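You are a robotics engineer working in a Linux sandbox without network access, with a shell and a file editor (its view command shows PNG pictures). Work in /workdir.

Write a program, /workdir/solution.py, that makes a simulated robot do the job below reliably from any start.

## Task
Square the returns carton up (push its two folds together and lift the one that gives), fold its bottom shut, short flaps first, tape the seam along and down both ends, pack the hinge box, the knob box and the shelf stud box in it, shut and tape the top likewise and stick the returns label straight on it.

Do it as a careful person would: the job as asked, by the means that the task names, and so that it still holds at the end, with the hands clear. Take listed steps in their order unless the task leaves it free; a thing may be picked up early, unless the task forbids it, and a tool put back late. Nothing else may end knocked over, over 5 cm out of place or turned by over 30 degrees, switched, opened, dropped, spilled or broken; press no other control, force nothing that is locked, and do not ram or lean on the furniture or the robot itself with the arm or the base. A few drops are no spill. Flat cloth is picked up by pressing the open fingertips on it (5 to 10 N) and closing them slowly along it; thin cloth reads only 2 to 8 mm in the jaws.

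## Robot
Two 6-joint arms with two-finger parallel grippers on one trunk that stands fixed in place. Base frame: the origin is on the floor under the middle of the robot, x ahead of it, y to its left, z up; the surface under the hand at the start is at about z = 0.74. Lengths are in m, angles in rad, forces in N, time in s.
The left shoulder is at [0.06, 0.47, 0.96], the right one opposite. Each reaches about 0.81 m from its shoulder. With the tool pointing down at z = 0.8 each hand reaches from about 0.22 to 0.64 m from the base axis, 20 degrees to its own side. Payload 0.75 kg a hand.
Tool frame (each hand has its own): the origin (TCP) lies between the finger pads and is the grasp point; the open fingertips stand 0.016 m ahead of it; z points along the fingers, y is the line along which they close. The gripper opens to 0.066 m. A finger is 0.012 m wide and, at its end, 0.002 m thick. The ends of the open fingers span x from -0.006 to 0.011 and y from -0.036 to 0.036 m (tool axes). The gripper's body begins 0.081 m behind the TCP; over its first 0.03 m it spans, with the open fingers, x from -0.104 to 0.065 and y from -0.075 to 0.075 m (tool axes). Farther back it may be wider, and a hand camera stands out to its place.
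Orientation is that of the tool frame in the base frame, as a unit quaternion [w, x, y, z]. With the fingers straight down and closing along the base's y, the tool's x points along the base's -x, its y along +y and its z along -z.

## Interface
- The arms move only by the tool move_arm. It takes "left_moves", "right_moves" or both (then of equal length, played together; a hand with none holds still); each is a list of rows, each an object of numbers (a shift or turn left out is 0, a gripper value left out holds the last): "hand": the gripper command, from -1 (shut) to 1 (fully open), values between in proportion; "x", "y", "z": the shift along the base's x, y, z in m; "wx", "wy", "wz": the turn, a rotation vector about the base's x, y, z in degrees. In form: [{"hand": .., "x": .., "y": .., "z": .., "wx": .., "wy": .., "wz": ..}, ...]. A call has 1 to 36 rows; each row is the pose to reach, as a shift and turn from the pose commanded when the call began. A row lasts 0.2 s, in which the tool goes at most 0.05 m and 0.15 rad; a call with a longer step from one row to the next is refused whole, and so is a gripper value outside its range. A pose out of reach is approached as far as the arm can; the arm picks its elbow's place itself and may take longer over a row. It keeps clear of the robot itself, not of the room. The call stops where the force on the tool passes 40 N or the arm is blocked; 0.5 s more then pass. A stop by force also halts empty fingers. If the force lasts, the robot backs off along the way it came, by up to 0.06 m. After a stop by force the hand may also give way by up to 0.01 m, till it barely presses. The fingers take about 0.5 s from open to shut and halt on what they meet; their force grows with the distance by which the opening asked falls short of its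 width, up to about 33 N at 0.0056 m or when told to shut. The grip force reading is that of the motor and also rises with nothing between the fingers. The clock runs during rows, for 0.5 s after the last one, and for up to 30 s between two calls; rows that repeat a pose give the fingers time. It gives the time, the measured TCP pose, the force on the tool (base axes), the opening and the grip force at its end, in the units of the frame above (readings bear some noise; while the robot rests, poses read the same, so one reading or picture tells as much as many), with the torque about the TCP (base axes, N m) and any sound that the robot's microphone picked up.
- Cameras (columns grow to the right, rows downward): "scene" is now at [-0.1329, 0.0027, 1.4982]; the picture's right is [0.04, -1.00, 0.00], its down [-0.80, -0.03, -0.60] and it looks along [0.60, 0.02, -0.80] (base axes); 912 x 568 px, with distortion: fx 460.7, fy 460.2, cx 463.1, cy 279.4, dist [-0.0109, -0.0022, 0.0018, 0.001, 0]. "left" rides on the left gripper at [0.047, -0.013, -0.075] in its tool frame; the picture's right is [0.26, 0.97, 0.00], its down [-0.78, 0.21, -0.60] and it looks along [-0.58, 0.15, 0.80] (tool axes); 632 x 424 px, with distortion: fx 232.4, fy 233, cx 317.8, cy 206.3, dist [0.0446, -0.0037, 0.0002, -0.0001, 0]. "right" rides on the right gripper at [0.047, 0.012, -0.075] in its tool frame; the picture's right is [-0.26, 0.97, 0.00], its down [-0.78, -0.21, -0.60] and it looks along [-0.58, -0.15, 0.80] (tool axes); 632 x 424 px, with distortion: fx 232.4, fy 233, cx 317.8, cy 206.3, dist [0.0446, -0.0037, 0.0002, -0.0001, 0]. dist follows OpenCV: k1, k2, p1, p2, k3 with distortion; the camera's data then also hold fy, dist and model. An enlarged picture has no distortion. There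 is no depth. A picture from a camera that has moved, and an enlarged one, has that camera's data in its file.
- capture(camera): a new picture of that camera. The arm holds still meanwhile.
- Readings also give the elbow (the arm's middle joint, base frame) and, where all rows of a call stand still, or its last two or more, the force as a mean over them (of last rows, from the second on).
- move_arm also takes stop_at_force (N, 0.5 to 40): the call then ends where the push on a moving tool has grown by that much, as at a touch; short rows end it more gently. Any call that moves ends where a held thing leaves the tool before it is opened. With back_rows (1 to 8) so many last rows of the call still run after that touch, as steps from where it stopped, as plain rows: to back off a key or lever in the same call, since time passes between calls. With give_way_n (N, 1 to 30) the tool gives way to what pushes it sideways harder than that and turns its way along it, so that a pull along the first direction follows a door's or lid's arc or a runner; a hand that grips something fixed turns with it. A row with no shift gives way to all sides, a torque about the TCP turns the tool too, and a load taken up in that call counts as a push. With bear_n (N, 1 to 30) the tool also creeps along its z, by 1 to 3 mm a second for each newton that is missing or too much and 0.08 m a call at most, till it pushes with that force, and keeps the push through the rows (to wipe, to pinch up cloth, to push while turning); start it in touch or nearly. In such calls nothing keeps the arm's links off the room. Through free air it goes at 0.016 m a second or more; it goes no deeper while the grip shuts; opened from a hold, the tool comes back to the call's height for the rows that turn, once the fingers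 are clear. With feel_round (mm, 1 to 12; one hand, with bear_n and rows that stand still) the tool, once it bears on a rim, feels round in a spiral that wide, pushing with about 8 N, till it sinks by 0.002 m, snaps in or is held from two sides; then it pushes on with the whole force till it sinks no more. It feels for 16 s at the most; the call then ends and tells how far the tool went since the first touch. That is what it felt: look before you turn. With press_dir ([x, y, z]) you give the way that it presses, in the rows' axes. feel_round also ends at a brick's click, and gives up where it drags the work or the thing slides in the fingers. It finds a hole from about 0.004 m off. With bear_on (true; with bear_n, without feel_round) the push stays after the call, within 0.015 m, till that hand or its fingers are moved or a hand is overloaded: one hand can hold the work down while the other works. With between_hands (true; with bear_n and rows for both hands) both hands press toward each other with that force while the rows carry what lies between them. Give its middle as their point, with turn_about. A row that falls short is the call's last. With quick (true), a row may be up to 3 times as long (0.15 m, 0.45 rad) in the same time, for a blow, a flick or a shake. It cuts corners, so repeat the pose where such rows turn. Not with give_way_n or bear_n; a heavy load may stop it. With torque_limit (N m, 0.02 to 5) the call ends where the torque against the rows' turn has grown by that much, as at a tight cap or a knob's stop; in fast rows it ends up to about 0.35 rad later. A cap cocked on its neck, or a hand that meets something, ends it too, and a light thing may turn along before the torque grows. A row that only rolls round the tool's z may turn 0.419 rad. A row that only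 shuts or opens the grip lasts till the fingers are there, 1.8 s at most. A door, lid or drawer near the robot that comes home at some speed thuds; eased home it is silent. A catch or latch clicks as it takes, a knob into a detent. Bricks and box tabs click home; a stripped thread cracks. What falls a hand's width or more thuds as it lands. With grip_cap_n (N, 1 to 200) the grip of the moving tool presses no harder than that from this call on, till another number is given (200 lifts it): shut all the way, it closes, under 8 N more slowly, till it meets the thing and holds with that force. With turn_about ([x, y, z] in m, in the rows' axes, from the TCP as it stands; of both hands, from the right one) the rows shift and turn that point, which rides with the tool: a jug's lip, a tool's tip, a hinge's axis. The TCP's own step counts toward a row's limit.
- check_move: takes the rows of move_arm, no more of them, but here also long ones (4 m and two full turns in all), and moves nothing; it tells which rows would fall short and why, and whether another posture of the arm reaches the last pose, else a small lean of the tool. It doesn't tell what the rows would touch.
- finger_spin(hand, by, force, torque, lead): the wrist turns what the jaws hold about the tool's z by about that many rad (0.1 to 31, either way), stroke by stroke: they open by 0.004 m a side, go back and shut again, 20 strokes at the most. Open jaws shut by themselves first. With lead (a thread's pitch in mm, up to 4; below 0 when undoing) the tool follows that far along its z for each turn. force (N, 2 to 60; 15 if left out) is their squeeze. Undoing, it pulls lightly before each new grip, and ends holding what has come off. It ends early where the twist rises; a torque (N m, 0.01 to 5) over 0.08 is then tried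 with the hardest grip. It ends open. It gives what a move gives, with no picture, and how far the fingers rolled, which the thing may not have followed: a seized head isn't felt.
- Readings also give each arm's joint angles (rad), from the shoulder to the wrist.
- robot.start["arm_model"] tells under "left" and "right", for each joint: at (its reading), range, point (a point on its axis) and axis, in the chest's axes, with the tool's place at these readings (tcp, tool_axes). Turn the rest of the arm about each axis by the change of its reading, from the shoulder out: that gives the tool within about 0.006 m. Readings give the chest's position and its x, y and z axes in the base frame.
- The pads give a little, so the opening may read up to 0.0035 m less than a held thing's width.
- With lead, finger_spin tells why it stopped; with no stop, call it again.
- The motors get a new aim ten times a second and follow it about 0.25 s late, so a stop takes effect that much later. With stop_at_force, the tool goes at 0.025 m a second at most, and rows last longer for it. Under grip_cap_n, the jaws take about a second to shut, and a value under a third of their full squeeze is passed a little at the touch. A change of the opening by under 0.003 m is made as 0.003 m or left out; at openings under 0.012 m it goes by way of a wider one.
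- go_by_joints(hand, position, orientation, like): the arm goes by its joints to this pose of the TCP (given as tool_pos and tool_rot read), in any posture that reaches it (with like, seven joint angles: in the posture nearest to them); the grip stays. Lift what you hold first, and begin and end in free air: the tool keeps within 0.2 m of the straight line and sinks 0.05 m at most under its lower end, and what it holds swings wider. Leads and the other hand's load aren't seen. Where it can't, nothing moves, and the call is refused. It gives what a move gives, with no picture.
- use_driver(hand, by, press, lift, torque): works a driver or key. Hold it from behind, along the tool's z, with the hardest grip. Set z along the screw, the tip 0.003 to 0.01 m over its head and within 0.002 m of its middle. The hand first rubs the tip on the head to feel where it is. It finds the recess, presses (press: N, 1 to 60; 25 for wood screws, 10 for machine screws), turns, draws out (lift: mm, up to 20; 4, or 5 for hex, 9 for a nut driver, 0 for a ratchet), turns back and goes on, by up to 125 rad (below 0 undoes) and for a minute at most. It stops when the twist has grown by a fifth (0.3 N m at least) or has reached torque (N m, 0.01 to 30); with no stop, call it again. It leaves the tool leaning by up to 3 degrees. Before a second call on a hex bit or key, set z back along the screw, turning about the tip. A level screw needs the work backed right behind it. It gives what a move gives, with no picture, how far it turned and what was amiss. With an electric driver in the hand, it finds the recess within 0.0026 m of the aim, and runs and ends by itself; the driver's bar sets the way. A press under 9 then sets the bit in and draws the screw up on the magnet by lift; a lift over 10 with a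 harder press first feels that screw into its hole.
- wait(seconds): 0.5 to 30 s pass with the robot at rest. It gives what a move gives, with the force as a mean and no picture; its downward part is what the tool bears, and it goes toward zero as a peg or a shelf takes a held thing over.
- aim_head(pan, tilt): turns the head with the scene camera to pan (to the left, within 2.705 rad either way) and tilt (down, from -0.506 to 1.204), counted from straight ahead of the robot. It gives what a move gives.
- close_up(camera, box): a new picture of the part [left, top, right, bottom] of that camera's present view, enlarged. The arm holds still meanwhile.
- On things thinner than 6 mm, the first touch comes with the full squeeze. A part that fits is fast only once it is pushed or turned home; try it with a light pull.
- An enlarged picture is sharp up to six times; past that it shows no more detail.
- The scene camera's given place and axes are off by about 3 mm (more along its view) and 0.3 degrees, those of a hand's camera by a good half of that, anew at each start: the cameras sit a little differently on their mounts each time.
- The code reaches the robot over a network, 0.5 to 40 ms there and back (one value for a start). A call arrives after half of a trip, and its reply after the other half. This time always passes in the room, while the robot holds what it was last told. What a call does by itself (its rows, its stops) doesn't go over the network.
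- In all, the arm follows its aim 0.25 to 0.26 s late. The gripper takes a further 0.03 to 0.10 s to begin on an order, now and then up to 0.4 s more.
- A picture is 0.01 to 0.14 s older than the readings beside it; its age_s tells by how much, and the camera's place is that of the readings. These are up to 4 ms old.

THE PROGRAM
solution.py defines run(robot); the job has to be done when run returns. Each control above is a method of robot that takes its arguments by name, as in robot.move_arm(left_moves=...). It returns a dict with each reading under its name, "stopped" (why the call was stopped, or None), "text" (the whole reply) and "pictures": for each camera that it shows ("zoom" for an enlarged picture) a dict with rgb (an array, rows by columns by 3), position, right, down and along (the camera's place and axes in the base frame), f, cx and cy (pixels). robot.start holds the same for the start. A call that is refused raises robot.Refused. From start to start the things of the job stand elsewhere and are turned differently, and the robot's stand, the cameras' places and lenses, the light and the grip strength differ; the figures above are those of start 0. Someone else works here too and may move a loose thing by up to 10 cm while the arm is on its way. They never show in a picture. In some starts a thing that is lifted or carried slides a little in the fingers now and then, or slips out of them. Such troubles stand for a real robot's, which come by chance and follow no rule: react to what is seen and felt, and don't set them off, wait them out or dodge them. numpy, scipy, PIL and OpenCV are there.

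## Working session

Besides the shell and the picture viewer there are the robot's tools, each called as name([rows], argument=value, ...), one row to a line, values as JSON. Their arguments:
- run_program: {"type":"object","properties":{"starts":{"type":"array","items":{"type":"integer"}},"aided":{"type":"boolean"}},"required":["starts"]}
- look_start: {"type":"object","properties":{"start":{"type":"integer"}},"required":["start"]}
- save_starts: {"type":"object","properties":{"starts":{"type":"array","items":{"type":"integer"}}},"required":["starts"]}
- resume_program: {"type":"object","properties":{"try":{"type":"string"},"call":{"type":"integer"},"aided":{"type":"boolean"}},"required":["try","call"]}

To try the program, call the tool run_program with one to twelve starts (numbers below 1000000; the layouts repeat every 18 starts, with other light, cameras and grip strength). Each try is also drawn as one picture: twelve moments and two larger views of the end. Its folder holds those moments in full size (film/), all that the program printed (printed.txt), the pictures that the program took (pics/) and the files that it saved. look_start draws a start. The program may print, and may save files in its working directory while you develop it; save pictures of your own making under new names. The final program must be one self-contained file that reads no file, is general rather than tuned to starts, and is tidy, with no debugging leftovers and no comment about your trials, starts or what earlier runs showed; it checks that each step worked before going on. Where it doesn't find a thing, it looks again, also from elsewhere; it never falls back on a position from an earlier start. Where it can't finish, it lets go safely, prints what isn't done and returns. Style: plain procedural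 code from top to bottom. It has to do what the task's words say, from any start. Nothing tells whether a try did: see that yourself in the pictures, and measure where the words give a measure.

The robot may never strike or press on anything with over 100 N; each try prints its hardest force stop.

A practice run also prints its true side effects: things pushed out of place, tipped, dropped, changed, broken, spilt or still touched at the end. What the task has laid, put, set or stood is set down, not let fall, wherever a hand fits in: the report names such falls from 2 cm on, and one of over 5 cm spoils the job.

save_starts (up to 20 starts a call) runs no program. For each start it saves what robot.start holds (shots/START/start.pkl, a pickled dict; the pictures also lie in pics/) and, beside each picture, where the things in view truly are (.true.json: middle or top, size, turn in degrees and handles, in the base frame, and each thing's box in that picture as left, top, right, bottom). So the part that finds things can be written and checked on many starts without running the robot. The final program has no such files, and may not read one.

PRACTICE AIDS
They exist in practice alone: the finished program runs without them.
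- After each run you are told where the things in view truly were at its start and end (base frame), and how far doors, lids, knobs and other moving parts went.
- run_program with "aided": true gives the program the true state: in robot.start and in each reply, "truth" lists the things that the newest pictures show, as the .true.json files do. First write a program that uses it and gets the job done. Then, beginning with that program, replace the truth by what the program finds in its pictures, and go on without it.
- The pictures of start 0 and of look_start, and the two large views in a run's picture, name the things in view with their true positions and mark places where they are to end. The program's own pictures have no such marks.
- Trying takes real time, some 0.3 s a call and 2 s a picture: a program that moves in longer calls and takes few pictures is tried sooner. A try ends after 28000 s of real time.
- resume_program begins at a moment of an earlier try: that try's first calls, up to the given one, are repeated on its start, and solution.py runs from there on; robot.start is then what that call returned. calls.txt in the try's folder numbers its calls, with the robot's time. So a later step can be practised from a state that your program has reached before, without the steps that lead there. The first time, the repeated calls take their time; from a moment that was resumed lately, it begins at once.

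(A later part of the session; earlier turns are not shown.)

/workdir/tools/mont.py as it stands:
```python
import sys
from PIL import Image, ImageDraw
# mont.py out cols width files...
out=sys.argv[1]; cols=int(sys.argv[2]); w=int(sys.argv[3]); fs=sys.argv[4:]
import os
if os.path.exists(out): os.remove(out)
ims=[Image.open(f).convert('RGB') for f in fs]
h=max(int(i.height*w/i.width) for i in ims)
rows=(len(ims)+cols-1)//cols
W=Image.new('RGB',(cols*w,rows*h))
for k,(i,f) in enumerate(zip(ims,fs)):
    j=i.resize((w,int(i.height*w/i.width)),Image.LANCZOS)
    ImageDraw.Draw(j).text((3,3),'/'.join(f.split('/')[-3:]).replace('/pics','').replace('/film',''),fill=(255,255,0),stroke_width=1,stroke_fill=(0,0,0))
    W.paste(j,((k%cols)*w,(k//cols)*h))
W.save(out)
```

```bash
cd /workdir && cat dev/clib.py dev/glib.py dev/harness.py b.sh p.sh
```

```text
def carton():
    """centre, u (left to right), n (front to back), t (to top), theta"""
    d=truth(); c=d['returns carton']; a=np.radians(c['yaw']); u=A(np.cos(a),np.sin(a),0)
    w=[d[k] for k in ('returns carton left wall','returns carton back wall','returns carton right wall') if k in d]
    t=unit(-np.array(w[0]['axis'])); u=unit(u-t*(u@t)); n=np.cross(u,t); T=np.radians(th())
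    O=np.array(c['centre'])+0.00175*n+0.075*(np.cos(T)*u+np.sin(T)*n)
    return O,u,n,t,th()
def cs(tag=''):
    O,u,n,t,T=carton(); s='%s #%d O%s u%.0f t%s th%.1f '%(tag,callno(),np.round(O,3),np.degrees(np.arctan2(u[1],u[0])),np.round(t,2),T)
    for k,f in sorted(truth().items()):
        if 'flap' in k and abs(f['now'])>1.5: s+='%s=%.0f '%(''.join(w[0] for w in k.split()[2:4]),f['now'])
    print(s,'FL',np.round(S['r']['left_contact_force']).astype(int),'FR',np.round(S['r']['right_contact_force']).astype(int),S['r'].get('sound',''))
def side_hand(d,m,beta):
    b=np.radians(beta); return framex(d*np.cos(b)-m*np.sin(b),-(m*np.cos(b)+d*np.sin(b)))
CORNER=A(-0.004,0,0.016)
def pair(C,u,rho,beta,gap,g=None):
    f=np.cross(Z,u); m=Z*np.cos(np.radians(rho))+f*np.sin(np.radians(rho))
    return tip(C-u*(0.1135+gap),side_hand(u,m,beta),g,CORNER),tip(C+u*(0.1135+gap),side_hand(-u,m,beta),g,CORNER)
def both(pts,**kw): return move(left=[p[0] for p in pts],right=[p[1] for p in pts],**kw)
def hd(deg): return A(np.cos(np.radians(deg)),np.sin(np.radians(deg)),0)
def pinch_pair(O,u,T,lean,g=None,up=0.0,sgn=1):
    """standing carton; T = wall angle; sgn=+1 bottom up"""
    n=np.cross(Z,u)*sgn; e=np.cos(np.radians(T))*u+np.sin(np.radians(T))*n; k=np.cross(e,Z)*sgn; out=[]
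    for s in (-1,1):
        l=np.radians(lean); f=Z*np.cos(l)+k*s*np.sin(l)
        out.append((O+u*s*0.1115+Z*(0.048+up)+f*0.057,framex(-f,-e*sgn),g))
    return out
def short_pair(O,u,ang,r,beta=52):
    a=np.radians(ang); out=[]
    for s in (-1,1):
        H=O+Z*0.048+u*s*0.11; d=-u*s
        P=H+r*(d*np.sin(a)+Z*np.cos(a))+0.0035*(-d*np.cos(a)+Z*np.sin(a))
        k=np.clip((ang-30)/50,0,1)
        out.append(tip(P,side_hand(d,Z,beta),-1,A(-0.006+0.017*k,0,0.016)))
    return out
def flap_pair(O,d,half,ang,r,lean=38,g=1,top=0.048):
    """d: direction from the left flap to the right flap"""
    a=np.radians(ang); out=[]
    for s in (-1,1):
        H=O+Z*top+d*s*half; e=-d*s
        P=H+r*(e*np.sin(a)+Z*np.cos(a))+0.0035*(-e*np.cos(a)+Z*np.sin(a))
        k=np.clip((ang-30)/50,0,1)
        out.append(tip(P,ori(e,lean),g,A(-0.006+0.017*k,0,0.016)))
    return out
def spin_pair(O,az,gap,z,k,lean=50):
    u=hd(az); n=np.cross(Z,u); c=A(O[0],O[1],z); w=0.0785+gap
    return tip(c-u*0.085+n*w,ori(hd(-108+18*k),lean),-1),tip(c+u*0.085-n*w,ori(hd(65+25*k),lean),-1)
def spread_pair(O,n,off,z,lean):
    return tip(A(O[0],O[1],z)+n*off,ori(-n,lean),1),tip(A(O[0],O[1],z)-n*off,ori(n,lean),1)
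def upright():
    O,u,n,t,T=carton(); u=u*np.sign(u[0]); return O,u,np.cross(Z,u)
def pinch_rot(d,p,sg):
    p=np.radians(p); return frame(d*np.cos(p)-Z*np.sin(p),sg*(d*np.sin(p)+Z*np.cos(p)))
def lb(tag=''):
    b=truth('returns label'); r=S['r']
    print(tag,'#%d'%callno(),b and (b['centre'],b['yaw'],b['tilt'],b['foot_top_z']),np.round(pose('left')[0],3),r['left_contact_force'],r['left_opening'],r.get('sound',''))
from scipy.optimize import least_squares
GA=-0.046
ROLLER=A(0.1415,-0.0505,0)
def gun_true():
    g=truth('blue tape gun'); c=np.array(g['centre']); d=c-np.array(g['handles'][0]); p,Rt=pose('right')
    R0=Rt@S.get('G0',DOWN)
    def f(v):
        R=Rot.from_rotvec(v).as_matrix()@R0
        return np.r_[(R@A(0.093,0.0175,0)-d)/0.0007,(np.degrees(np.arccos(R[2,2]))-g['tilt'])/0.4,((np.degrees(np.arctan2(R[1,0],R[0,0]))-g['yaw']+180)%360-180)/0.4*np.hypot(R[0,0],R[1,0]),v*2]
    R=Rot.from_rotvec(least_squares(f,A(.01,.01,.01)).x).as_matrix()@R0
    return c+R@ROLLER,R
def learn_grip():
    P,R=gun_true(); p,Rt=pose('right'); S['grip']=(Rt.T@(P-p),Rt.T@R)
def gun_rot(tilt,h=X):
    t=np.radians(tilt); a=h*np.cos(t)-Z*np.sin(t); b=h*np.sin(t)+Z*np.cos(t)
    return np.column_stack([a,b,np.cross(a,b)])
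def gun_at(P,R,g=None):
    o,Rg=S['grip']; Rt=R@Rg.T
    return (np.asarray(P,float)-Rt@o,Rt,g)
def gun(P,tilt,h=X,g=None): return gun_at(P,gun_rot(tilt,h),g)
def gt(tag=''):
    if truth('blue tape gun'):
        p,Rt=pose('right'); P,R=gun_true()
        print(tag,'#%d'%callno(),'roller',np.round(P,3),'tilt %.0f side %.0f head %.0f'%(np.degrees(np.arctan2(-R[2,0],R[2,1])),np.degrees(np.arcsin(R[2,2])),np.degrees(np.arctan2(R[0,2],-R[1,2]))),'slip',np.round(np.degrees(Rot.from_matrix(Rt.T@R@S.get('G0',DOWN).T).as_rotvec())), 'F',S['r']['right_contact_force'],S['r']['right_opening'],S['r'].get('sound',''))
    for n,t in truth().items():
        if 'tape' in n and 'gun' not in n: print(t)
def pick_gun(lean=30,ga=-0.036,z=0.746):
    g=truth('blue tape gun'); c=np.array(g['centre']); Rg=rot(Z,g['yaw']); P=c+Rg@A(ga,-0.0175,0); P[2]=z; R=Rg@ori(X,lean); S['G0']=R.T@Rg
    reach(right=tip(P+Z*0.06,R,0.4,A(0.002,0,0.016))); move(right=rel('right',-Z*0.06),v=0.06); brief('at')
    move(right=[(None,None,-1)]*7,grip_cap_n=S.get('gcap',200)); gt('grip'); learn_grip(); print(S['r']['right_grip_force'])
    Q=A(0,-0.010,-0.029); Q0=c+Rg@(ROLLER+Q); R1=gun_rot(40,rot(Z,-30)@X); rv=Rot.from_matrix(R1@Rg.T).as_rotvec(); pts=[]
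    for s in np.linspace(0.1,0.7,7):
        R=Rot.from_rotvec(rv*s).as_matrix()@Rg; pts.append(gun_at(Q0-R@Q+Z*0.004,R))
    move(right=pts,w=0.4); gt('rolled')
    move(right=gun_at(Q0+A(-0.05,0.03,0.1),R1),w=0.4); gt('up')
def rp(tag=''):
    P,R=gun_true(); O,u,n,t,T=carton(); p,Rt=pose('right')
    print(tag,'u %.3f n %.3f z %.3f tilt %.0f'%((P-O)@u,(P-O)@n,P[2],np.degrees(np.arctan2(-R[2,0],R[2,1]))),S['r']['right_contact_force'],np.round((p-S['cmd']['right'][0])*1000),'slip',np.round(np.degrees(Rot.from_matrix(Rt.T@R@S.get('G0',DOWN).T).as_rotvec())),S['r']['right_opening'],np.round(O[:2],3),S['r'].get('sound',''))
def put_gun(c,yaw):
    Rg=rot(Z,yaw); Q=A(0,-0.010,-0.029); Q0=c+Rg@(ROLLER+Q); R1=gun_rot(40,rot(Z,-30)@X); rv=Rot.from_matrix(R1@Rg.T).as_rotvec(); pts=[]
    move(right=gun_at(Q0+A(-0.05,0.03,0.1),R1),w=0.5); look_truth(); learn_grip(); gt('over')
    for s in np.linspace(0.7,0.0,8):
        R=Rot.from_rotvec(rv*s).as_matrix()@Rg; pts.append(gun_at(Q0-R@Q+Z*0.006,R))
    move(right=pts[:1],v=0.08,w=0.4); gt('nose'); move(right=pts[1:],w=0.4); gt('down')
    move(right=[(None,None,0.3)]*3); gt('open'); move(right=rel('right',Z*0.1)); print(truth('blue tape gun'),S['r'].get('sound'))
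def wall_normal():
    O,u,n,t,T=carton(); e=np.cos(np.radians(T))*u+np.sin(np.radians(T))*n; h=unit(np.cross(e,Z)); return h*np.sign(h[0])
def wp(tag,h):
    P,R=gun_true(); O,u,n=upright(); p,Rt=pose('right')
    print(tag,'u %.3f n %.3f z %.3f tilt %.0f skew %.1f side %.1f'%((P-O)@u,(P-O)@n,P[2],np.degrees(np.arctan2(-R[2,0],R[2,1])),np.degrees(np.arcsin(R[:,2]@h)),np.degrees(np.arcsin(R[2,2]))),S['r']['right_contact_force'],np.round((p-S['cmd']['right'][0])*1000),S['r']['right_opening'],np.round(O[:2],3))

# ---- development harness ----
import pickle as _pk, base64 as _b64
_run = run
class _Spy:
    def __init__(s, robot, n):
        s._r = robot; s._n = n; s.start = robot.start; s.Refused = robot.Refused; s._log = {}
    def _keep(s):
        s._log[s._n] = _pk.dumps({k: v for k, v in S.items() if k not in ('robot', 'r', 'cap', 'reading') and not k.startswith('pic')})
    def __getattr__(s, name):
        f = getattr(s._r, name)
        def g(**kw):
            s._keep(); r = f(**kw); s._n += 1; s.last = r
            return r
        return g
def run(robot):
    spy = _Spy(robot, _BASE)
    S['resume'] = _pk.loads(_b64.b64decode(_STATE)) if _STATE else None
    try: _run(spy)
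    finally:
        spy._keep(); _pk.dump(spy._log, open('states.pkl', 'wb'))
#!/bin/bash
# b.sh [-r rundir call] files...   (dev build with harness)
cd /workdir; B=0; ST=""
if [ "$1" = "-r" ]; then B=$3; ST=$(python3 -c "
import pickle,base64
d=pickle.loads(pickle.load(open('$2/states.pkl','rb'))[$3]); d.pop('resume',None)
print(base64.b64encode(pickle.dumps(d)).decode())"); shift 3; fi
cat "$@" dev/harness.py > solution.py; echo "_BASE = $B; _STATE = '$ST'" >> solution.py; python3 -m py_compile solution.py && echo built
#!/bin/bash
# p.sh cols width [first last] [rundir] : montage of the program's pictures of the newest run
cd /workdir; d=${5:-$(tools/last.sh)}
f=$(ls $d/pics/*.png | grep -v '/000_' | grep -E "${PAT:-.}" | sed -n "${3:-1},${4:-99}p")
python3 tools/mont.py m.png $1 $2 $f
```

```bash
cd /workdir/dev && for f in e7 e8 e9 e11 e12 e14 e15 e16 e37; do echo "#### $f"; cat $f.py; done
```

```text
#### e7
def grasp_rot(yaw, want):
    a=(yaw-want+90)%180-90+want
    return rot(Z,a)@DOWN
def park(name, to):
    b=truth(name); c=np.array(b['centre']); R=grasp_rot(b['yaw'],-40)
    reach(left=(c+Z*0.075,R,1))
    move(left=rel('left',-Z*0.07),v=0.08); brief('down')
    move(left=[(None,None,-1)]*3,grip_cap_n=15); brief('grip')
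    move(left=rel('left',Z*0.1)); print(truth(name)['centre'],truth(name)['yaw'],truth(name)['tilt']); brief('up')
    Rp=rot(Z,0)@DOWN
    move(left=[(A(*to,0.87),Rp)]); reach(left=(A(*to,c[2]+0.02),Rp)); move(left=rel('left',-Z*0.02),v=0.05)
    move(left=[(None,None,1)]*3); move(left=rel('left',Z*0.1)); print(truth(name)['centre'],truth(name)['yaw'])
def run(robot):
    init(robot)
    move(left=(A(0.3,0.3,0.95),DOWN),right=(A(0.35,-0.45,0.95),DOWN))
    look_truth()
    park('hinge box',(0.3,0.42)); park('knob box',(0.3,0.33))
    x=0.375
    def ori(d,lean):
        a=np.radians(lean); return framex(d*np.sin(a)-Z*np.cos(a),-d)
    RL=ori(-Y,45); RR=ori(Y,30)
    move(left=tip(A(x,-0.005,0.85),RL,1),right=tip(A(x,-0.41,0.85),RR,1))
    reach(left=tip(A(x,-0.005,0.76),RL,1),right=tip(A(x,-0.41,0.76),RR,1)); brief()
    touch(['left','right'],lag=0.003); brief('touch')
    move(left=rel('left',Z*0.004),right=rel('right',Z*0.004)); brief()
    move(left=rel('left',-Y*0.02),right=rel('right',Y*0.03),v=0.05); brief(); ct()
    move(right=rel('right',A(0,0.012,0.05)),v=0.05); brief(); ct()
    for i in range(12):
        move(left=rel('left',-Y*0.003),right=rel('right',A(0,0.005,0.003)),v=0.05); brief(); ct()
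        if th()>8 or S['r']['stopped']: break
    zoom(A(x,-0.15,0.78),0.35)
#### e8
def run(robot):
    init(robot)
    RL=ori(-Y,45); RR=ori(Y,30)
    S['cmd']={'left':(pose('left')[0]-A(.020,.027,.001),RL),'right':(pose('right')[0]-A(.006,-.039,.001),RR)}
    look_truth()
    move(left=rel('left',A(0.01,0.018,0)),right=rel('right',A(0,-0.028,0)),v=0.05); brief(); ct()
    x=0.388
    PL=S['cmd']['left'][0]+RL@A(0,0,0.016); PR=S['cmd']['right'][0]+RR@A(0,0,0.016)
    t0=np.radians(24.6); B=PR-0.15*A(0,-np.cos(t0),np.sin(t0))
    for t_ in (40,55,70,80,90):
        t=np.radians(t_); k=(t_-25)/65
        move(left=tip(PL,ori(-Y,45+5*k)),right=tip(B+0.15*A(0,-np.cos(t),np.sin(t)),ori(Y,30+25*k)),v=0.05); brief(str(t_)); ct()
    zoom(A(x,-0.15,0.8),0.35)
    for t_,g in ((97,30),(105,22),(115,15),(125,10),(130,8)):
        t=np.radians(t_); d=np.sqrt(.22**2+.15**2+2*.22*.15*np.cos(t)); al=np.arctan2(.15*np.sin(t),.22+.15*np.cos(t)); phi=al-np.radians(g)
        L=B+0.22*A(0,np.cos(phi),np.sin(phi)); L+=PL-(B+0.22*Y)
        R=B+0.15*A(0,-np.cos(t-phi),np.sin(t-phi))
        move(left=tip(L,ori(-Y,50+np.degrees(phi)*0.5)),right=tip(R,ori(Y,60)),v=0.04); brief(str(t_)); ct()
        if t_ in (115,130): zoom(A(x,-0.15,0.8),0.35)
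    for t_,g in ((115,15),(105,22),(97,36),(90,34),(80,32),(70,28),(60,24)):
        t=np.radians(t_); d=np.sqrt(.22**2+.15**2+2*.22*.15*np.cos(t)); al=np.arctan2(.15*np.sin(t),.22+.15*np.cos(t)); phi=max(0,al-np.radians(g))
        L=B+0.22*A(0,np.cos(phi),np.sin(phi)); L+=PL-(B+0.22*Y)
        R=B+0.15*A(0,-np.cos(t-phi),np.sin(t-phi))
        move(left=tip(L,ori(-Y,50+np.degrees(phi)*0.5)),right=tip(R,ori(Y,60)),v=0.04); ct(str(t_))
    move(right=rel('right',A(0,-0.06,0))); ct()
    wait(3); ct()
    zoom(A(x,-0.15,0.8),0.35)
#### e9
def flap_hand(H,f,u,g=None,out=0.055):
    return (H+f*out,framex(-f,u),g)
def run(robot):
    init(robot); look_truth()
    O,u,n,t,T=carton(); e=np.cos(np.radians(T))*u+np.sin(np.radians(T))*n
    H=O+0.076*e-0.05*t; h=H[2]-0.74; F=lambda a,t: -t*np.cos(np.radians(a))+Z*np.sin(np.radians(a))
    move(left=(A(0.3,0.2,1.0),DOWN),right=(A(0.3,-0.4,1.0),DOWN,1))
    p,R,_=flap_hand(H,F(25,t),u); p=H-t*0.055+Z*0.008
    move(right=(p-t*0.06+Z*0.1,R)); reach(right=(p-R[:,2]*0.05,R)); move(right=rel('right',R[:,2]*0.05),v=0.08); cs('in'); show()
    move(right=[flap_hand(H,F(25,t),u,-1)]*4,grip_cap_n=20); cs('pinch'); zoom(O,0.35)
    D=np.hypot(0.175,h); W=A(0.39,-0.14,0.74); u1=hd(-90); t1=np.cross(Z,u1)
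    P=W-t1*h/2
    a0=np.radians(75); a1=np.arctan2(0.175,-h)
    H1=P-t1*D*np.cos(a0)+Z*D*np.sin(a0)
    for k in (0.5,1):
        move(right=flap_hand(H+(H1-H)*k,F(25+55*k,t1),u1),v=0.08); cs('lift')
    zoom(W+Z*0.1,0.4)
    for k in (0.25,0.5,0.75,1):
        a=a0+(a1-a0)*k
        move(right=flap_hand(P-t1*D*np.cos(a)+Z*D*np.sin(a),F(80+10*k,t1),u1),v=0.08); cs('arc'); brief()
    move(right=[(None,None,0.3)]*3); cs('open'); zoom(W+Z*0.1,0.4)
    move(right=rel('right',Z*0.06)); cs()
#### e11
def run(robot):
    init(robot); look_truth()
    O,u,n,t,T=carton()
    L,R=pinch_pair(O,u,T,15,0.6)
    move(left=(L[0]+A(-0.02,0.06,0.05),L[1],0.6),right=rel('right',A(-0.05,-0.03,0.01)))
    reach(left=(L[0]+Z*0.04,L[1]),right=(R[0]+Z*0.04,R[1],0.6)); move(left=rel('left',-Z*0.04),right=rel('right',-Z*0.04),v=0.08); cs('pre'); look_truth()
    both([pinch_pair(O,u,T,15,-1)]*4,grip_cap_n=20); cs('pinch')
    O=A(0.37,-0.05,0.866); u=hd(-90)
    both([pinch_pair(O,u,90,5,-1,0.005)],v=0.08); cs('moved')
    for T in (120,143,90):
        both([pinch_pair(O,u,T,5,-1,0.005)]); cs(str(T))
        if T>140: zoom(O+Z*0.05,0.4)
    both([pinch_pair(O,u,90,0,-1,-0.002)]);both([pinch_pair(O,u,90,0,0.3,-0.002)]*3); cs('open')
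    move(left=rel('left',Z*0.04),right=rel('right',Z*0.04)); cs('up')
    O,u,n,t,T=carton()
    L,R=short_pair(O,u,-25,0.06)
    move(left=(L[0]+Z*0.07,L[1],-1),right=(R[0]+Z*0.07,R[1],-1))
    reach(left=L,right=R); cs('pre')
    for ang,r in ((20,0.05),(55,0.045),(90,0.04),(115,0.038),(135,0.038)):
        both([short_pair(O,u,ang,r)],v=0.06); cs(str(ang))
    brief(); zoom(O+Z*0.05,0.3)
    move(left=rel('left',Z*0.08-u*0.04),right=rel('right',Z*0.08+u*0.04),v=0.08); cs('up'); zoom(O+Z*0.05,0.3)
#### e12
def short_open(O,u,ang,r,lean=38,g=1):
    a=np.radians(ang); out=[]
    for s in (-1,1):
        H=O+Z*0.048+u*s*0.11; d=-u*s
        P=H+r*(d*np.sin(a)+Z*np.cos(a))+0.0035*(-d*np.cos(a)+Z*np.sin(a))
        k=np.clip((ang-30)/50,0,1)
        out.append(tip(P,ori(d,lean),g,A(-0.006+0.017*k,0,0.016)))
    return out
def run(robot):
    init(robot); look_truth()
    O,u,n,t,T=carton()
    L,R=short_open(O,u,-20,0.062)
    move(left=(L[0]+Z*0.06,L[1],1),right=(R[0]+Z*0.06,R[1],1))
    reach(left=L,right=R); cs('pre'); brief()
    for ang,r in ((15,0.062),(35,0.06),(55,0.055),(75,0.05),(95,0.045),(115,0.043),(130,0.043),(140,0.045)):
        both([short_open(O,u,ang,r)],v=0.06); cs(str(ang))
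        if ang==55: zoom(O+Z*0.05,0.3)
    brief(); zoom(O+Z*0.05,0.3)
    move(left=rel('left',Z*0.08-u*0.055),right=rel('right',Z*0.08+u*0.055),v=0.08); cs('up'); zoom(O+Z*0.05,0.3)
#### e14
def short_open(O,u,ang,r,lean=38,g=1):
    a=np.radians(ang); out=[]
    for s in (-1,1):
        H=O+Z*0.048+u*s*0.11; d=-u*s
        P=H+r*(d*np.sin(a)+Z*np.cos(a))+0.0035*(-d*np.cos(a)+Z*np.sin(a))
        k=np.clip((ang-30)/50,0,1)
        out.append(tip(P,ori(d,lean),g,A(-0.006+0.017*k,0,0.016)))
    return out
def run(robot):
    init(robot); look_truth()
    O,u,n,t,T=carton()
    up=lambda: (both([short_open(O,u,100,0.04),short_open(O,u,70,0.045),short_open(O,u,35,0.06)],v=0.1), cs('  released'))
    both([short_open(O,u,45,0.06)]); 
    both([short_open(O,u,75,0.05),short_open(O,u,110,0.045),short_open(O,u,135,0.045)],v=0.08); cs('hold'); wait(20); cs('held'); up()
    wait(10); cs('waited')
    for k in range(2):
        both([short_open(O,u,75,0.05),short_open(O,u,110,0.045),short_open(O,u,135,0.045)],v=0.08); cs('again'); up()
    for ang,lean in ((150,32),(165,26),(180,22)):
        both([short_open(O,u,75,0.05),short_open(O,u,110,0.042),short_open(O,u,135,0.04,34),short_open(O,u,ang,0.042,lean)],v=0.08); cs('deep')
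        if ang==165: zoom(O+Z*0.05,0.25)
        up()
#### e15
def run(robot):
    init(robot); look_truth()
    O,u,n,t,T=carton(); F=lambda *a: flap_pair(O,u,0.11,*a)
    for hold in (30,30):
        both([F(75,0.05),F(110,0.042),F(135,0.04,34),F(178,0.042,22)],v=0.08); cs('deep'); t0=time.time(); wait(hold); print('real',time.time()-t0)
        both([F(100,0.04),F(70,0.045),F(35,0.06)],v=0.1); cs('  released')
    move(left=rel('left',A(0,0.08,0.03)),right=rel('right',A(0,-0.08,0.03)))
    O,u,n,t,T=carton()
    L,R=spin_pair(O,-90,0.025,0.85,0)
    move(left=[(L[0]+A(0,0.08,0.1),L[1],-1),(L[0]+A(0,0.06,0.0),L[1])],right=[(R[0]+A(0,-0.08,0.1),R[1],-1),(R[0]+A(0,-0.06,0.0),R[1])]); reach(left=L,right=R); cs('pre')
    for az in (-90,-60,-30,0):
        both([spin_pair(O,a,0,0.85,(a+90)/90) for a in ([az] if az==-90 else [az-15,az])],v=0.08); cs(str(az))
    both([spin_pair(O,0,0.04,0.85,1)]); cs('off'); zoom(O+Z*0.05,0.3)
    move(left=rel('left',Z*0.12),right=rel('right',Z*0.12))
    O,u,n,t,T=carton(); d=-n; G=lambda *a: flap_pair(O,d,0.075,*a,top=0.05)
    L,R=G(-35,0.064,45); reach(left=L,right=R); cs('pre')
    for ang,r in ((0,0.064),(20,0.062),(35,0.06),(50,0.056),(65,0.052),(80,0.048),(95,0.045),(105,0.045)):
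        r=both([G(ang,r,45+ang/10)],v=0.06); cs(str(ang))
        if r['stopped']: break
    zoom(O+Z*0.05,0.3)
#### e16
def run(robot):
    init(robot); look_truth()
    O,u,n,t,T=carton(); d=-n; top=O[2]+0.054
    C=A(O[0],O[1],top); E=A(0.011,0,0.016)
    move(right=tip(C+d*0.03-Z*0.012,ori(-d,55),1,E),left=tip(C-d*0.03-Z*0.012,ori(d,55),1,E),v=0.05); cs('shut')
    move(right=tip(C+d*0.04-Z*0.012,ori(-d,55),1,E),left=tip(C-d*0.03-Z*0.008,ori(d,66),1,E),v=0.05); cs('shut')
    move(left=tip(C+d*0.014-u*0.045-Z*0.004,ori(d,66),0,E),v=0.05); cs('slide')
    move(left=tip(C+d*0.014-u*0.045-Z*0.016,ori(d,66),0,E),v=0.05); cs('press'); brief()
    move(right=rel('right',A(0,-0.05,0.06))); cs('alone'); zoom(C,0.25)
    move(right=(A(0.3,-0.35,1.05),DOWN,1)); look_truth()
    pick_gun(); cs()
#### e37
def run(robot):
    init(robot); look_truth(); O,u,n=upright(); top=O[2]+0.055; C=A(O[0],O[1],top); E=A(0.011,0,0.016); d=-n
    move(left=[tip(C-d*0.025+Z*0.002,ori(d,58),1,E),tip(C+d*0.014-u*0.045+Z*0.006,ori(d,58),0,E),tip(C+d*0.014-u*0.045-Z*0.014,ori(d,58),0,E)],v=0.05); cs('press')
    move(right=rel('right',A(0,-0.05,0.06))); cs('alone'); zoom(C,0.25,pic=snap())
    move(right=(A(0.3,-0.35,1.05),DOWN,1)); zoom(A(0.53,0.2,0.81),0.2,pic=snap())
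    for t in S['cap'].get('truth',[]):
        if 'label' in t['name']: print(t)
```

```bash
cd /workdir/dev && for f in e29 e31 e38 e32 e33 e34 e35 e36 e40 e42; do echo "#### $f"; cat $f.py; done; cat ../tools/ortho0.py ../tools/mont.py
```

```text
#### e29
def centre(P,tilt,u,n=2):
    for i in range(n):
        look_truth(); learn_grip(); move(right=gun(P,tilt,u)); Q,R=gun_true()
        if np.linalg.norm(Q-P)<0.003: break
        c,Rc=S['cmd']['right']; move(right=(c+P-Q,None))
def run(robot):
    init(robot); S['r']=robot.aim_head(pan=-0.4,tilt=0.9)
    move(right=(A(0.33,-0.3,1.0),DOWN)); look_truth()
    pick_gun(0,-0.046)
    S['r']=robot.aim_head(pan=-0.1,tilt=0.9); look_truth()
    O,u,n,t,T=carton(); top=O[2]+0.054; C=A(O[0],O[1],top)
    move(right=[gun(A(0.5,-0.25,1.0),55,hd(-15)),gun(C+u*0.09+Z*0.05,58,u)]); centre(C+u*0.09+Z*0.03,58,u); rp('pre')
    move(right=rel('right',-Z*0.04),v=0.04); rp('press')
    move(right=rel('right',-u*0.06),v=0.04); rp('pull')
    move(left=rel('left',Z*0.025)); move(left=rel('left',n*0.062)); move(left=rel('left',-Z*0.04),v=0.05); cs()
    zoom(C,0.3,pic=snap())
#### e31
def run(robot):
    init(robot); look_truth(); learn_grip()
    O,u,n,t,T=carton(); top=O[2]+0.054; C=A(O[0],O[1],top); far=C+u*0.1135; h=u
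    move(right=[gun(far+A(0.04,-0.15,0.06),80,h),gun(far+u*0.04+Z*0.02,86,h),gun(far+u*0.035-Z*0.04,86,h)]); look_truth(); learn_grip(); rp('pre')
    for a,b in ((0.012,0.04),(0.0,0.04),(-0.010,0.04),(-0.018,0.04),(-0.018,0.02),(-0.018,0.005),(-0.018,-0.005)):
        move(right=gun(far+u*a-Z*b,86-a*150,h),v=0.03); rp('far')
    move(right=[gun(far+u*0.03,88,h),gun(far+u*0.08+A(0,-0.08,-0.06),90,h)]); snap('right')
#### e38
def centre(P,tilt,u,n=2):
    for i in range(n):
        look_truth(); learn_grip(); move(right=gun(P,tilt,u)); Q,R=gun_true()
        if np.linalg.norm(Q-P)<0.003: break
        c,Rc=S['cmd']['right']; move(right=(c+P-Q,None))
def run(robot):
    init(robot); S['r']=robot.aim_head(pan=-0.4,tilt=0.9)
    move(right=(A(0.33,-0.3,1.0),DOWN)); look_truth()
    pick_gun(0,-0.046)
    S['r']=robot.aim_head(pan=-0.1,tilt=0.9); look_truth()
    O,u,n=upright(); top=O[2]+0.055; C=A(O[0],O[1],top)
    move(right=[gun(A(0.5,-0.25,0.95),55,hd(-15)),gun(C+u*0.10+Z*0.05,58,u)]); centre(C+u*0.10+Z*0.03,58,u); rp('pre')
    move(right=rel('right',-Z*0.05),v=0.04); rp('press')
    move(right=rel('right',-u*0.07),v=0.04); rp('pull')
    move(left=rel('left',Z*0.025)); move(left=rel('left',n*0.066)); move(left=rel('left',-Z*0.045),v=0.05); cs()
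    zoom(C,0.3,pic=snap())
    O,u,n=upright(); C=A(O[0],O[1],top); near=C-u*0.1135; h=u; off=n*0.0
    for s,tl in ((0.0,50),(-0.06,45),(-0.11,42),(-0.122,42)):
        move(right=gun(C+u*s-Z*(0.012 if s>-0.115 else 0.004)+off,tl,h),v=0.05); pass
    for a,b,tl in ((0.016,0.0,40),(0.016,0.008,38),(0.004,0.012,38),(-0.008,0.016,38),(-0.014,0.03,38),(-0.014,0.045,38),(-0.014,0.055,38)):
        move(right=gun(near-u*a-Z*b+off,tl,h),v=0.04); pass
    move(right=[rel('right',-u*0.04),rel('right',-u*0.04+Z*0.1),gun(A(0.45,-0.3,0.95),50,u)])
    move(left=rel('left',Z*0.1+n*0.1))
    zoom(C,0.3,pic=snap())
    S['r']=robot.aim_head(pan=-0.4,tilt=0.9)
    move(right=gun(A(0.55,-0.25,0.92),70,hd(-10)))
    put_gun(A(0.502,-0.543,0.769),10)
    move(left=(A(0.25,0.4,1.05),DOWN,1)); S['r']=robot.aim_head(pan=0.1,tilt=0.9); zoom(A(0.53,0.2,0.81),0.2,pic=snap())
    look_truth(); b=truth('returns label'); d=hd(b['yaw']+90); E=A(*b['centre'])-d*0.057
    for sg in (1,-1):
        R=pinch_rot(d,30,sg); print(sg,ik('left',E,R,A(*S['r']['left_joint angles'])),ik('left',C-u*0.05+n*0.03,pinch_rot(u,25,sg),A(*S['r']['left_joint angles'])))
def pinch_rot(d,p,sg):
    p=np.radians(p); return frame(d*np.cos(p)-Z*np.sin(p),sg*(d*np.sin(p)+Z*np.cos(p)))
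#### e32
def run(robot):
    init(robot); S['r']=robot.aim_head(pan=-0.4,tilt=0.9)
    move(right=gun(A(0.55,-0.25,0.92),70,hd(-10)))
    put_gun(A(0.502,-0.543,0.769),10)
    R=ori(hd(105),25)
    move(right=[(A(0.45,-0.3,0.98),ori(hd(50),20)),(A(0.55,-0.14,0.9),R,1)]); snap('right')
#### e33
def flip_pair(Cg,u,rho,gap,beta):
    n=np.cross(Z,u); m=Z*np.cos(np.radians(rho))+u*np.sin(np.radians(rho))
    return tip(Cg+n*(0.0785+gap),ori(rot(Z,10)@-n,62),-1),tip(Cg-n*(0.0785+gap),side_hand(n,m,beta),1,A(0.002,0,0.016))
def run(robot):
    init(robot); S['r']=robot.aim_head(pan=-0.05,tilt=0.9); look_truth()
    O,u,n,t,T=carton(); Cg=A(O[0],O[1],0.866)
    L,R=flip_pair(Cg,u,180,0.03,-15)
    move(left=rel('left',Z*0.05),right=[(A(0.5,-0.24,0.98),ori(Y,45))])
    move(left=[(L[0]+Z*0.08,L[1],-1)],right=[flip_pair(Cg+Z*0.06,u,r,0.08,b)[1] for r,b in ((0,30),(60,10),(120,0),(180,-15))],w=0.74)
    reach(left=L,right=R); brief('beside')
    both([flip_pair(Cg,u,180,-0.014,-15)],v=0.04); brief('squeeze'); cs()
    both([flip_pair(Cg+Z*0.065,u,180,-0.014,0)],v=0.08); brief('lift'); cs()
    for r0 in (180,120,60):
        both([flip_pair(Cg+Z*0.07,u,r,-0.014,0) for r in np.linspace(r0-10,r0-60,6)],w=0.5); brief('roll'); cs()
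    both([flip_pair(A(O[0],O[1],0.81),u,0,-0.014,25)],v=0.08); cs()
    both([flip_pair(A(O[0],O[1],0.79),u,0,-0.014,27)],v=0.04); brief('down'); cs()
    both([flip_pair(A(O[0],O[1],0.80),u,0,0.03,27)],v=0.06); cs()
    both([flip_pair(A(O[0],O[1],0.96),u,0,0.05,40)]); cs(); zoom(O,0.3,pic=snap())
#### e34
def pack(name,lean,off,uc,floor,slide=0):
    look_truth(); b=truth(name); c=A(*b['centre']); d=hd(b['yaw']); top=c[2]+b['size'][2]/2
    if d@unit(c-shoulder('left'))<0: d=-d
    P=A(c[0],c[1],top-0.02)+d*off; R=ori(d,lean)
    move(left=(pose('left')[0]*A(1,1,0)+Z*0.97,None)); move(left=tip(P*A(1,1,0)+Z*0.95,R,1)); reach(left=tip(P+Z*0.04,R,1)); move(left=rel('left',-Z*0.04),v=0.06)
    move(left=[(None,None,-1)]*6,grip_cap_n=15); brief('grip'); z0=pose('left')[0][2]
    move(left=rel('left',Z*0.19)); brief('up'); look_truth(); print(truth(name))
    O,u,n=upright(); R=ori(u,lean); Q=A(O[0],O[1],top-0.02+floor)+u*(uc+off)
    reach(left=[tip(Q-u*slide+n*0.1+Z*0.17,R),tip(Q-u*slide+Z*0.15,R)]); b=truth(name); print('over',b and A(*b['centre'])-O)
    move(left=rel('left',-Z*0.135),v=0.1); cs('low')
    if slide: move(left=rel('left',u*slide),v=0.05)
    move(left=rel('left',-Z*0.015),v=0.03); brief('set'); cs(); w=S['r']['left_opening']
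    move(left=[(None,None,(w+0.01)/0.033-1)]*3); move(left=rel('left',Z*0.16),v=0.1); look_truth(); print(name,truth(name) and (A(*truth(name)['centre'])-O,truth(name)['tilt'])); cs()
def repark(name,Q,yaw):
    look_truth(); b=truth(name); c=A(*b['centre']); R=ori(hd(b['yaw']),0); P=A(c[0],c[1],0.758)
    move(left=tip(P+Z*0.17,R,1)); reach(left=tip(P+Z*0.04,R,1)); move(left=rel('left',-Z*0.04),v=0.06)
    move(left=[(None,None,-1)]*6,grip_cap_n=15); R=ori(hd(yaw),0); Q=A(Q[0],Q[1],0.76)
    move(left=[rel('left',Z*0.07),tip(Q+Z*0.07,R),tip(Q,R)],v=0.15); move(left=[(None,None,1)]*3); move(left=rel('left',Z*0.12))
def run(robot):
    init(robot)
    repark('knob box',(0.36,0.27),-70)
    pack('knob box',30,-0.024,0.064,0.007,0.03)
    pack('hinge box',20,0.03,-0.04,0.007)
    move(left=(A(0.35,0.25,1.0),None)); zoom(carton()[0],0.3,pic=snap())
#### e35
def short_top(O,u,ang,r,lean):
    a=np.radians(ang); n=np.cross(Z,u); out=[]
    for s,d in ((-1,rot(Z,25)@-n),(1,rot(Z,-8)@n)):
        H=O+Z*0.0475+u*s*0.11; e=-u*s
        P=H+r*(e*np.sin(a)+Z*np.cos(a))+0.006*(-e*np.cos(a)+Z*np.sin(a))
        out.append(tip(P,ori(d,lean),-1))
    return out
def long_pair(O,n,off,z,lean):
    return tip(A(O[0],O[1],z)+n*off,ori(-n,lean),1),tip(A(O[0],O[1],z)-n*off,ori(n,lean),1)
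def run(robot):
    init(robot); look_truth(); O,u,n=upright()
    L,R=short_top(O,u,-22,0.06,45)
    reach((L[0]+Z*0.045,)+L[1:],(R[0]+Z*0.045,)+R[1:]); both([short_top(O,u,-22,0.06,45)],v=0.1); cs()
    both([short_top(O,u,a,0.06,45-a/6) for a in (0,20,40,60)],v=0.08); cs()
    both([short_top(O,u,a,r,l) for a,r,l in ((80,0.055,32),(100,0.05,28),(120,0.047,24),(140,0.045,20),(160,0.045,20))],v=0.06); cs(); wait(20); cs()
    both([short_top(O,u,a,r,l) for a,r,l in ((120,0.047,24),(80,0.055,32),(20,0.12,35))]); cs('free'); O,u,n=upright()
    both([long_pair(O,n,0.17,0.97,55)]); reach(*long_pair(O,n,0.17,0.855,55)); cs()
    both([long_pair(O,n,*a) for a in ((0.135,0.86,55),(0.11,0.89,55))],v=0.08); cs()
    both([flap_pair(O,-n,0.075,a,0.06,55,top=0.0515) for a in (0,20,40,60)],v=0.08); cs()
    both([flap_pair(O,-n,0.075,a,0.058,55,top=0.0515) for a in (80,95)],v=0.05); cs(); zoom(O,0.3,pic=snap())
#### e36
def short_top(O,u,ang,r,lean):
    a=np.radians(ang); n=np.cross(Z,u); out=[]
    for s,d in ((-1,rot(Z,25)@-n),(1,rot(Z,-8)@n)):
        H=O+Z*0.0475+u*s*0.11; e=-u*s
        P=H+r*(e*np.sin(a)+Z*np.cos(a))+0.006*(-e*np.cos(a)+Z*np.sin(a))
        out.append(tip(P,ori(d,lean),-1))
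    return out
def long_pair(O,n,off,z,lean):
    return tip(A(O[0],O[1],z)+n*off,ori(-n,lean),1),tip(A(O[0],O[1],z)-n*off,ori(n,lean),1)
def run(robot):
    init(robot); look_truth(); O,u,n=upright(); C=A(O[0],O[1],0); E=A(0.002,0,0.016)
    move(left=long_pair(O,n,0.17,0.97,55)[0],right=tip(C-n*0.04+Z*0.92,ori(n,35),1,E))
    reach(left=long_pair(O,n,0.17,0.855,55)[0],right=tip(C-n*0.04+Z*0.88,ori(n,35),1,E)); cs()
    move(right=rel('right',-Z*0.058),v=0.06); cs('wedge')
    move(left=[long_pair(O,n,*a)[0] for a in ((0.135,0.86,55),(0.11,0.89,55))],v=0.08); cs()
    F=lambda a,r=0.06: flap_pair(O,-n,0.075,a,r,55,top=0.0515)
    move(left=[F(a)[0] for a in (0,20,40,60)],v=0.06); cs()
    move(left=[F(a,0.05)[0] for a in (80,95,105)],v=0.05); cs('left down')
    move(right=[rel('right',Z*0.09-n*0.01),long_pair(O,n,0.17,0.93,55)[1],long_pair(O,n,0.17,0.855,55)[1]]); cs()
    move(right=[long_pair(O,n,*a)[1] for a in ((0.135,0.86,55),(0.11,0.89,55))]+[F(a)[1] for a in (0,20,40,60)]+[F(a,0.05)[1] for a in (80,95,105)],v=0.07); cs('right down')
    top=O[2]+0.055; C=A(O[0],O[1],top); E=A(0.011,0,0.016); d=-n
    move(left=[tip(C-d*0.03+Z*0.004,ori(d,60),1,E),tip(C+d*0.014-u*0.045+Z*0.004,ori(d,66),0,E),tip(C+d*0.014-u*0.045-Z*0.016,ori(d,66),0,E)],v=0.05); cs('press')
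    move(right=rel('right',A(0,-0.05,0.06))); cs('alone'); zoom(C,0.25,pic=snap())
#### e40
def run(robot):
    init(robot); look_truth()
    b=truth('returns label'); d=hd(b['yaw']+90); E=A(*b['centre'])-d*0.057; R=pinch_rot(d,25,1)
    move(left=[(E-d*0.06+Z*0.16,ori(d,30),0.4),(E-d*0.06+Z*0.09,R)]); reach(left=tip(E-d*0.02+Z*0.006,R,0.4)); lb('pre'); snap('left'); zoom(E,0.15,pic=snap())
    move(left=rel('left',d*0.036-Z*0.008),v=0.05); lb('in'); snap('left'); zoom(E,0.15,pic=snap())
    move(left=[(None,None,-1)]*4,grip_cap_n=200); lb('shut'); snap('left'); zoom(E,0.15,pic=snap())
    move(left=rel('left',-d*0.02+Z*0.03),v=0.04); lb('lift')
    move(left=rel('left',-d*0.03+Z*0.07),v=0.06); lb('lift'); snap('left'); zoom(E+Z*0.08,0.2,pic=snap())
#### e42
def run(robot):
    init(robot); look_truth(); O,u,n=upright(); top=O[2]+0.055; C=A(O[0],O[1],top)+n*0.03
    R=pinch_rot(u,20,1); P=C-u*0.055; Rr=ori(n,30); E=A(0.011,0,0.016)
    move(left=[(A(0.40,0.15,0.95),R),(P+Z*0.085,R)],right=[(A(0.45,-0.3,0.98),ori(hd(50),20)),tip(C+u*0.04-n*0.12+Z*0.08,Rr,-1,E)],v=0.15); look_truth(); lb('over'); b=truth('returns label')
    e=(C-u*0.006-A(*b['centre']))*A(1,1,0); R=rot(Z,np.degrees(np.arctan2(u[1],u[0]))-90-b['yaw'])@R
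    move(left=(S['cmd']['left'][0]+e,R)); move(left=rel('left',-Z*0.074),v=0.05); lb('down')
    reach(right=[tip(C+u*0.04+Z*0.05,Rr,-1,E),tip(C+u*0.04+Z*0.025,Rr,-1,E)]); move(right=rel('right',-Z*0.04),v=0.05); lb('press'); brief()
    move(left=[(None,None,-0.6)]*3); lb('open'); zoom(C,0.2,pic=snap())
    for k in range(3): move(left=(S['cmd']['left'][0]-u*0.014+Z*0.003,rot(n,5)@S['cmd']['left'][1]),v=0.04); lb('back')
    zoom(C,0.2,pic=snap())
    move(left=rel('left',Z*0.06),v=0.06); lb('up'); move(left=rel('left',n*0.2)); move(right=rel('right',Z*0.04)); lb('free'); zoom(C,0.2,pic=snap())
    for s in (0.02,0,-0.02,-0.043):
        reach(right=tip(C+u*s+Z*0.025,Rr,-1,E),n=1); move(right=rel('right',-Z*0.04),v=0.06); move(right=rel('right',Z*0.04)); lb('dab')
    move(right=rel('right',Z*0.04-n*0.1)); zoom(C,0.2,pic=snap()); cs()
import pickle,sys,numpy as np,cv2
exec(open('/workdir/tools/ortho.py').read().split('res=')[0])
res=0.004
X,Y=np.meshgrid(np.arange(0.92,0.04,-res),np.arange(0.68,-0.84,-res),indexing='ij')
P=np.stack([X,Y,0*X+0.74],-1); ims=[]
for k in range(18):
    p=pickle.load(open(f'/workdir/shots/{k}/start.pkl','rb'))['pictures']['scene']
    u,v=proj(p,P); im=cv2.remap(p['rgb'],u.astype('f'),v.astype('f'),cv2.INTER_LINEAR)[...,::-1].copy()
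    px=lambda x,y:(int((0.68-y)/res),int((0.92-x)/res))
    for x in np.arange(0.1,0.9,0.1):
        for y in np.arange(-0.8,0.61,0.1): cv2.circle(im,px(x,y),2 if abs(y)<.01 or abs(x-.4)<.01 else 1,(255,0,0),-1)
    cv2.putText(im,str(k),(5,20),0,0.6,(0,255,255),2); ims.append(im)
while len(ims)%5: ims.append(ims[0]*0)
cv2.imwrite('/workdir/m.png',np.vstack([np.hstack(ims[i:i+5]) for i in range(0,len(ims),5)]))
import sys
from PIL import Image, ImageDraw
# mont.py out cols width files...
out=sys.argv[1]; cols=int(sys.argv[2]); w=int(sys.argv[3]); fs=sys.argv[4:]
import os
if os.path.exists(out): os.remove(out)
ims=[Image.open(f).convert('RGB') for f in fs]
h=max(int(i.height*w/i.width) for i in ims)
rows=(len(ims)+cols-1)//cols
W=Image.new('RGB',(cols*w,rows*h))
for k,(i,f) in enumerate(zip(ims,fs)):
    j=i.resize((w,int(i.height*w/i.width)),Image.LANCZOS)
    ImageDraw.Draw(j).text((3,3),'/'.join(f.split('/')[-3:]).replace('/pics','').replace('/film',''),fill=(255,255,0),stroke_width=1,stroke_fill=(0,0,0))
    W.paste(j,((k%cols)*w,(k//cols)*h))
W.save(out)
```

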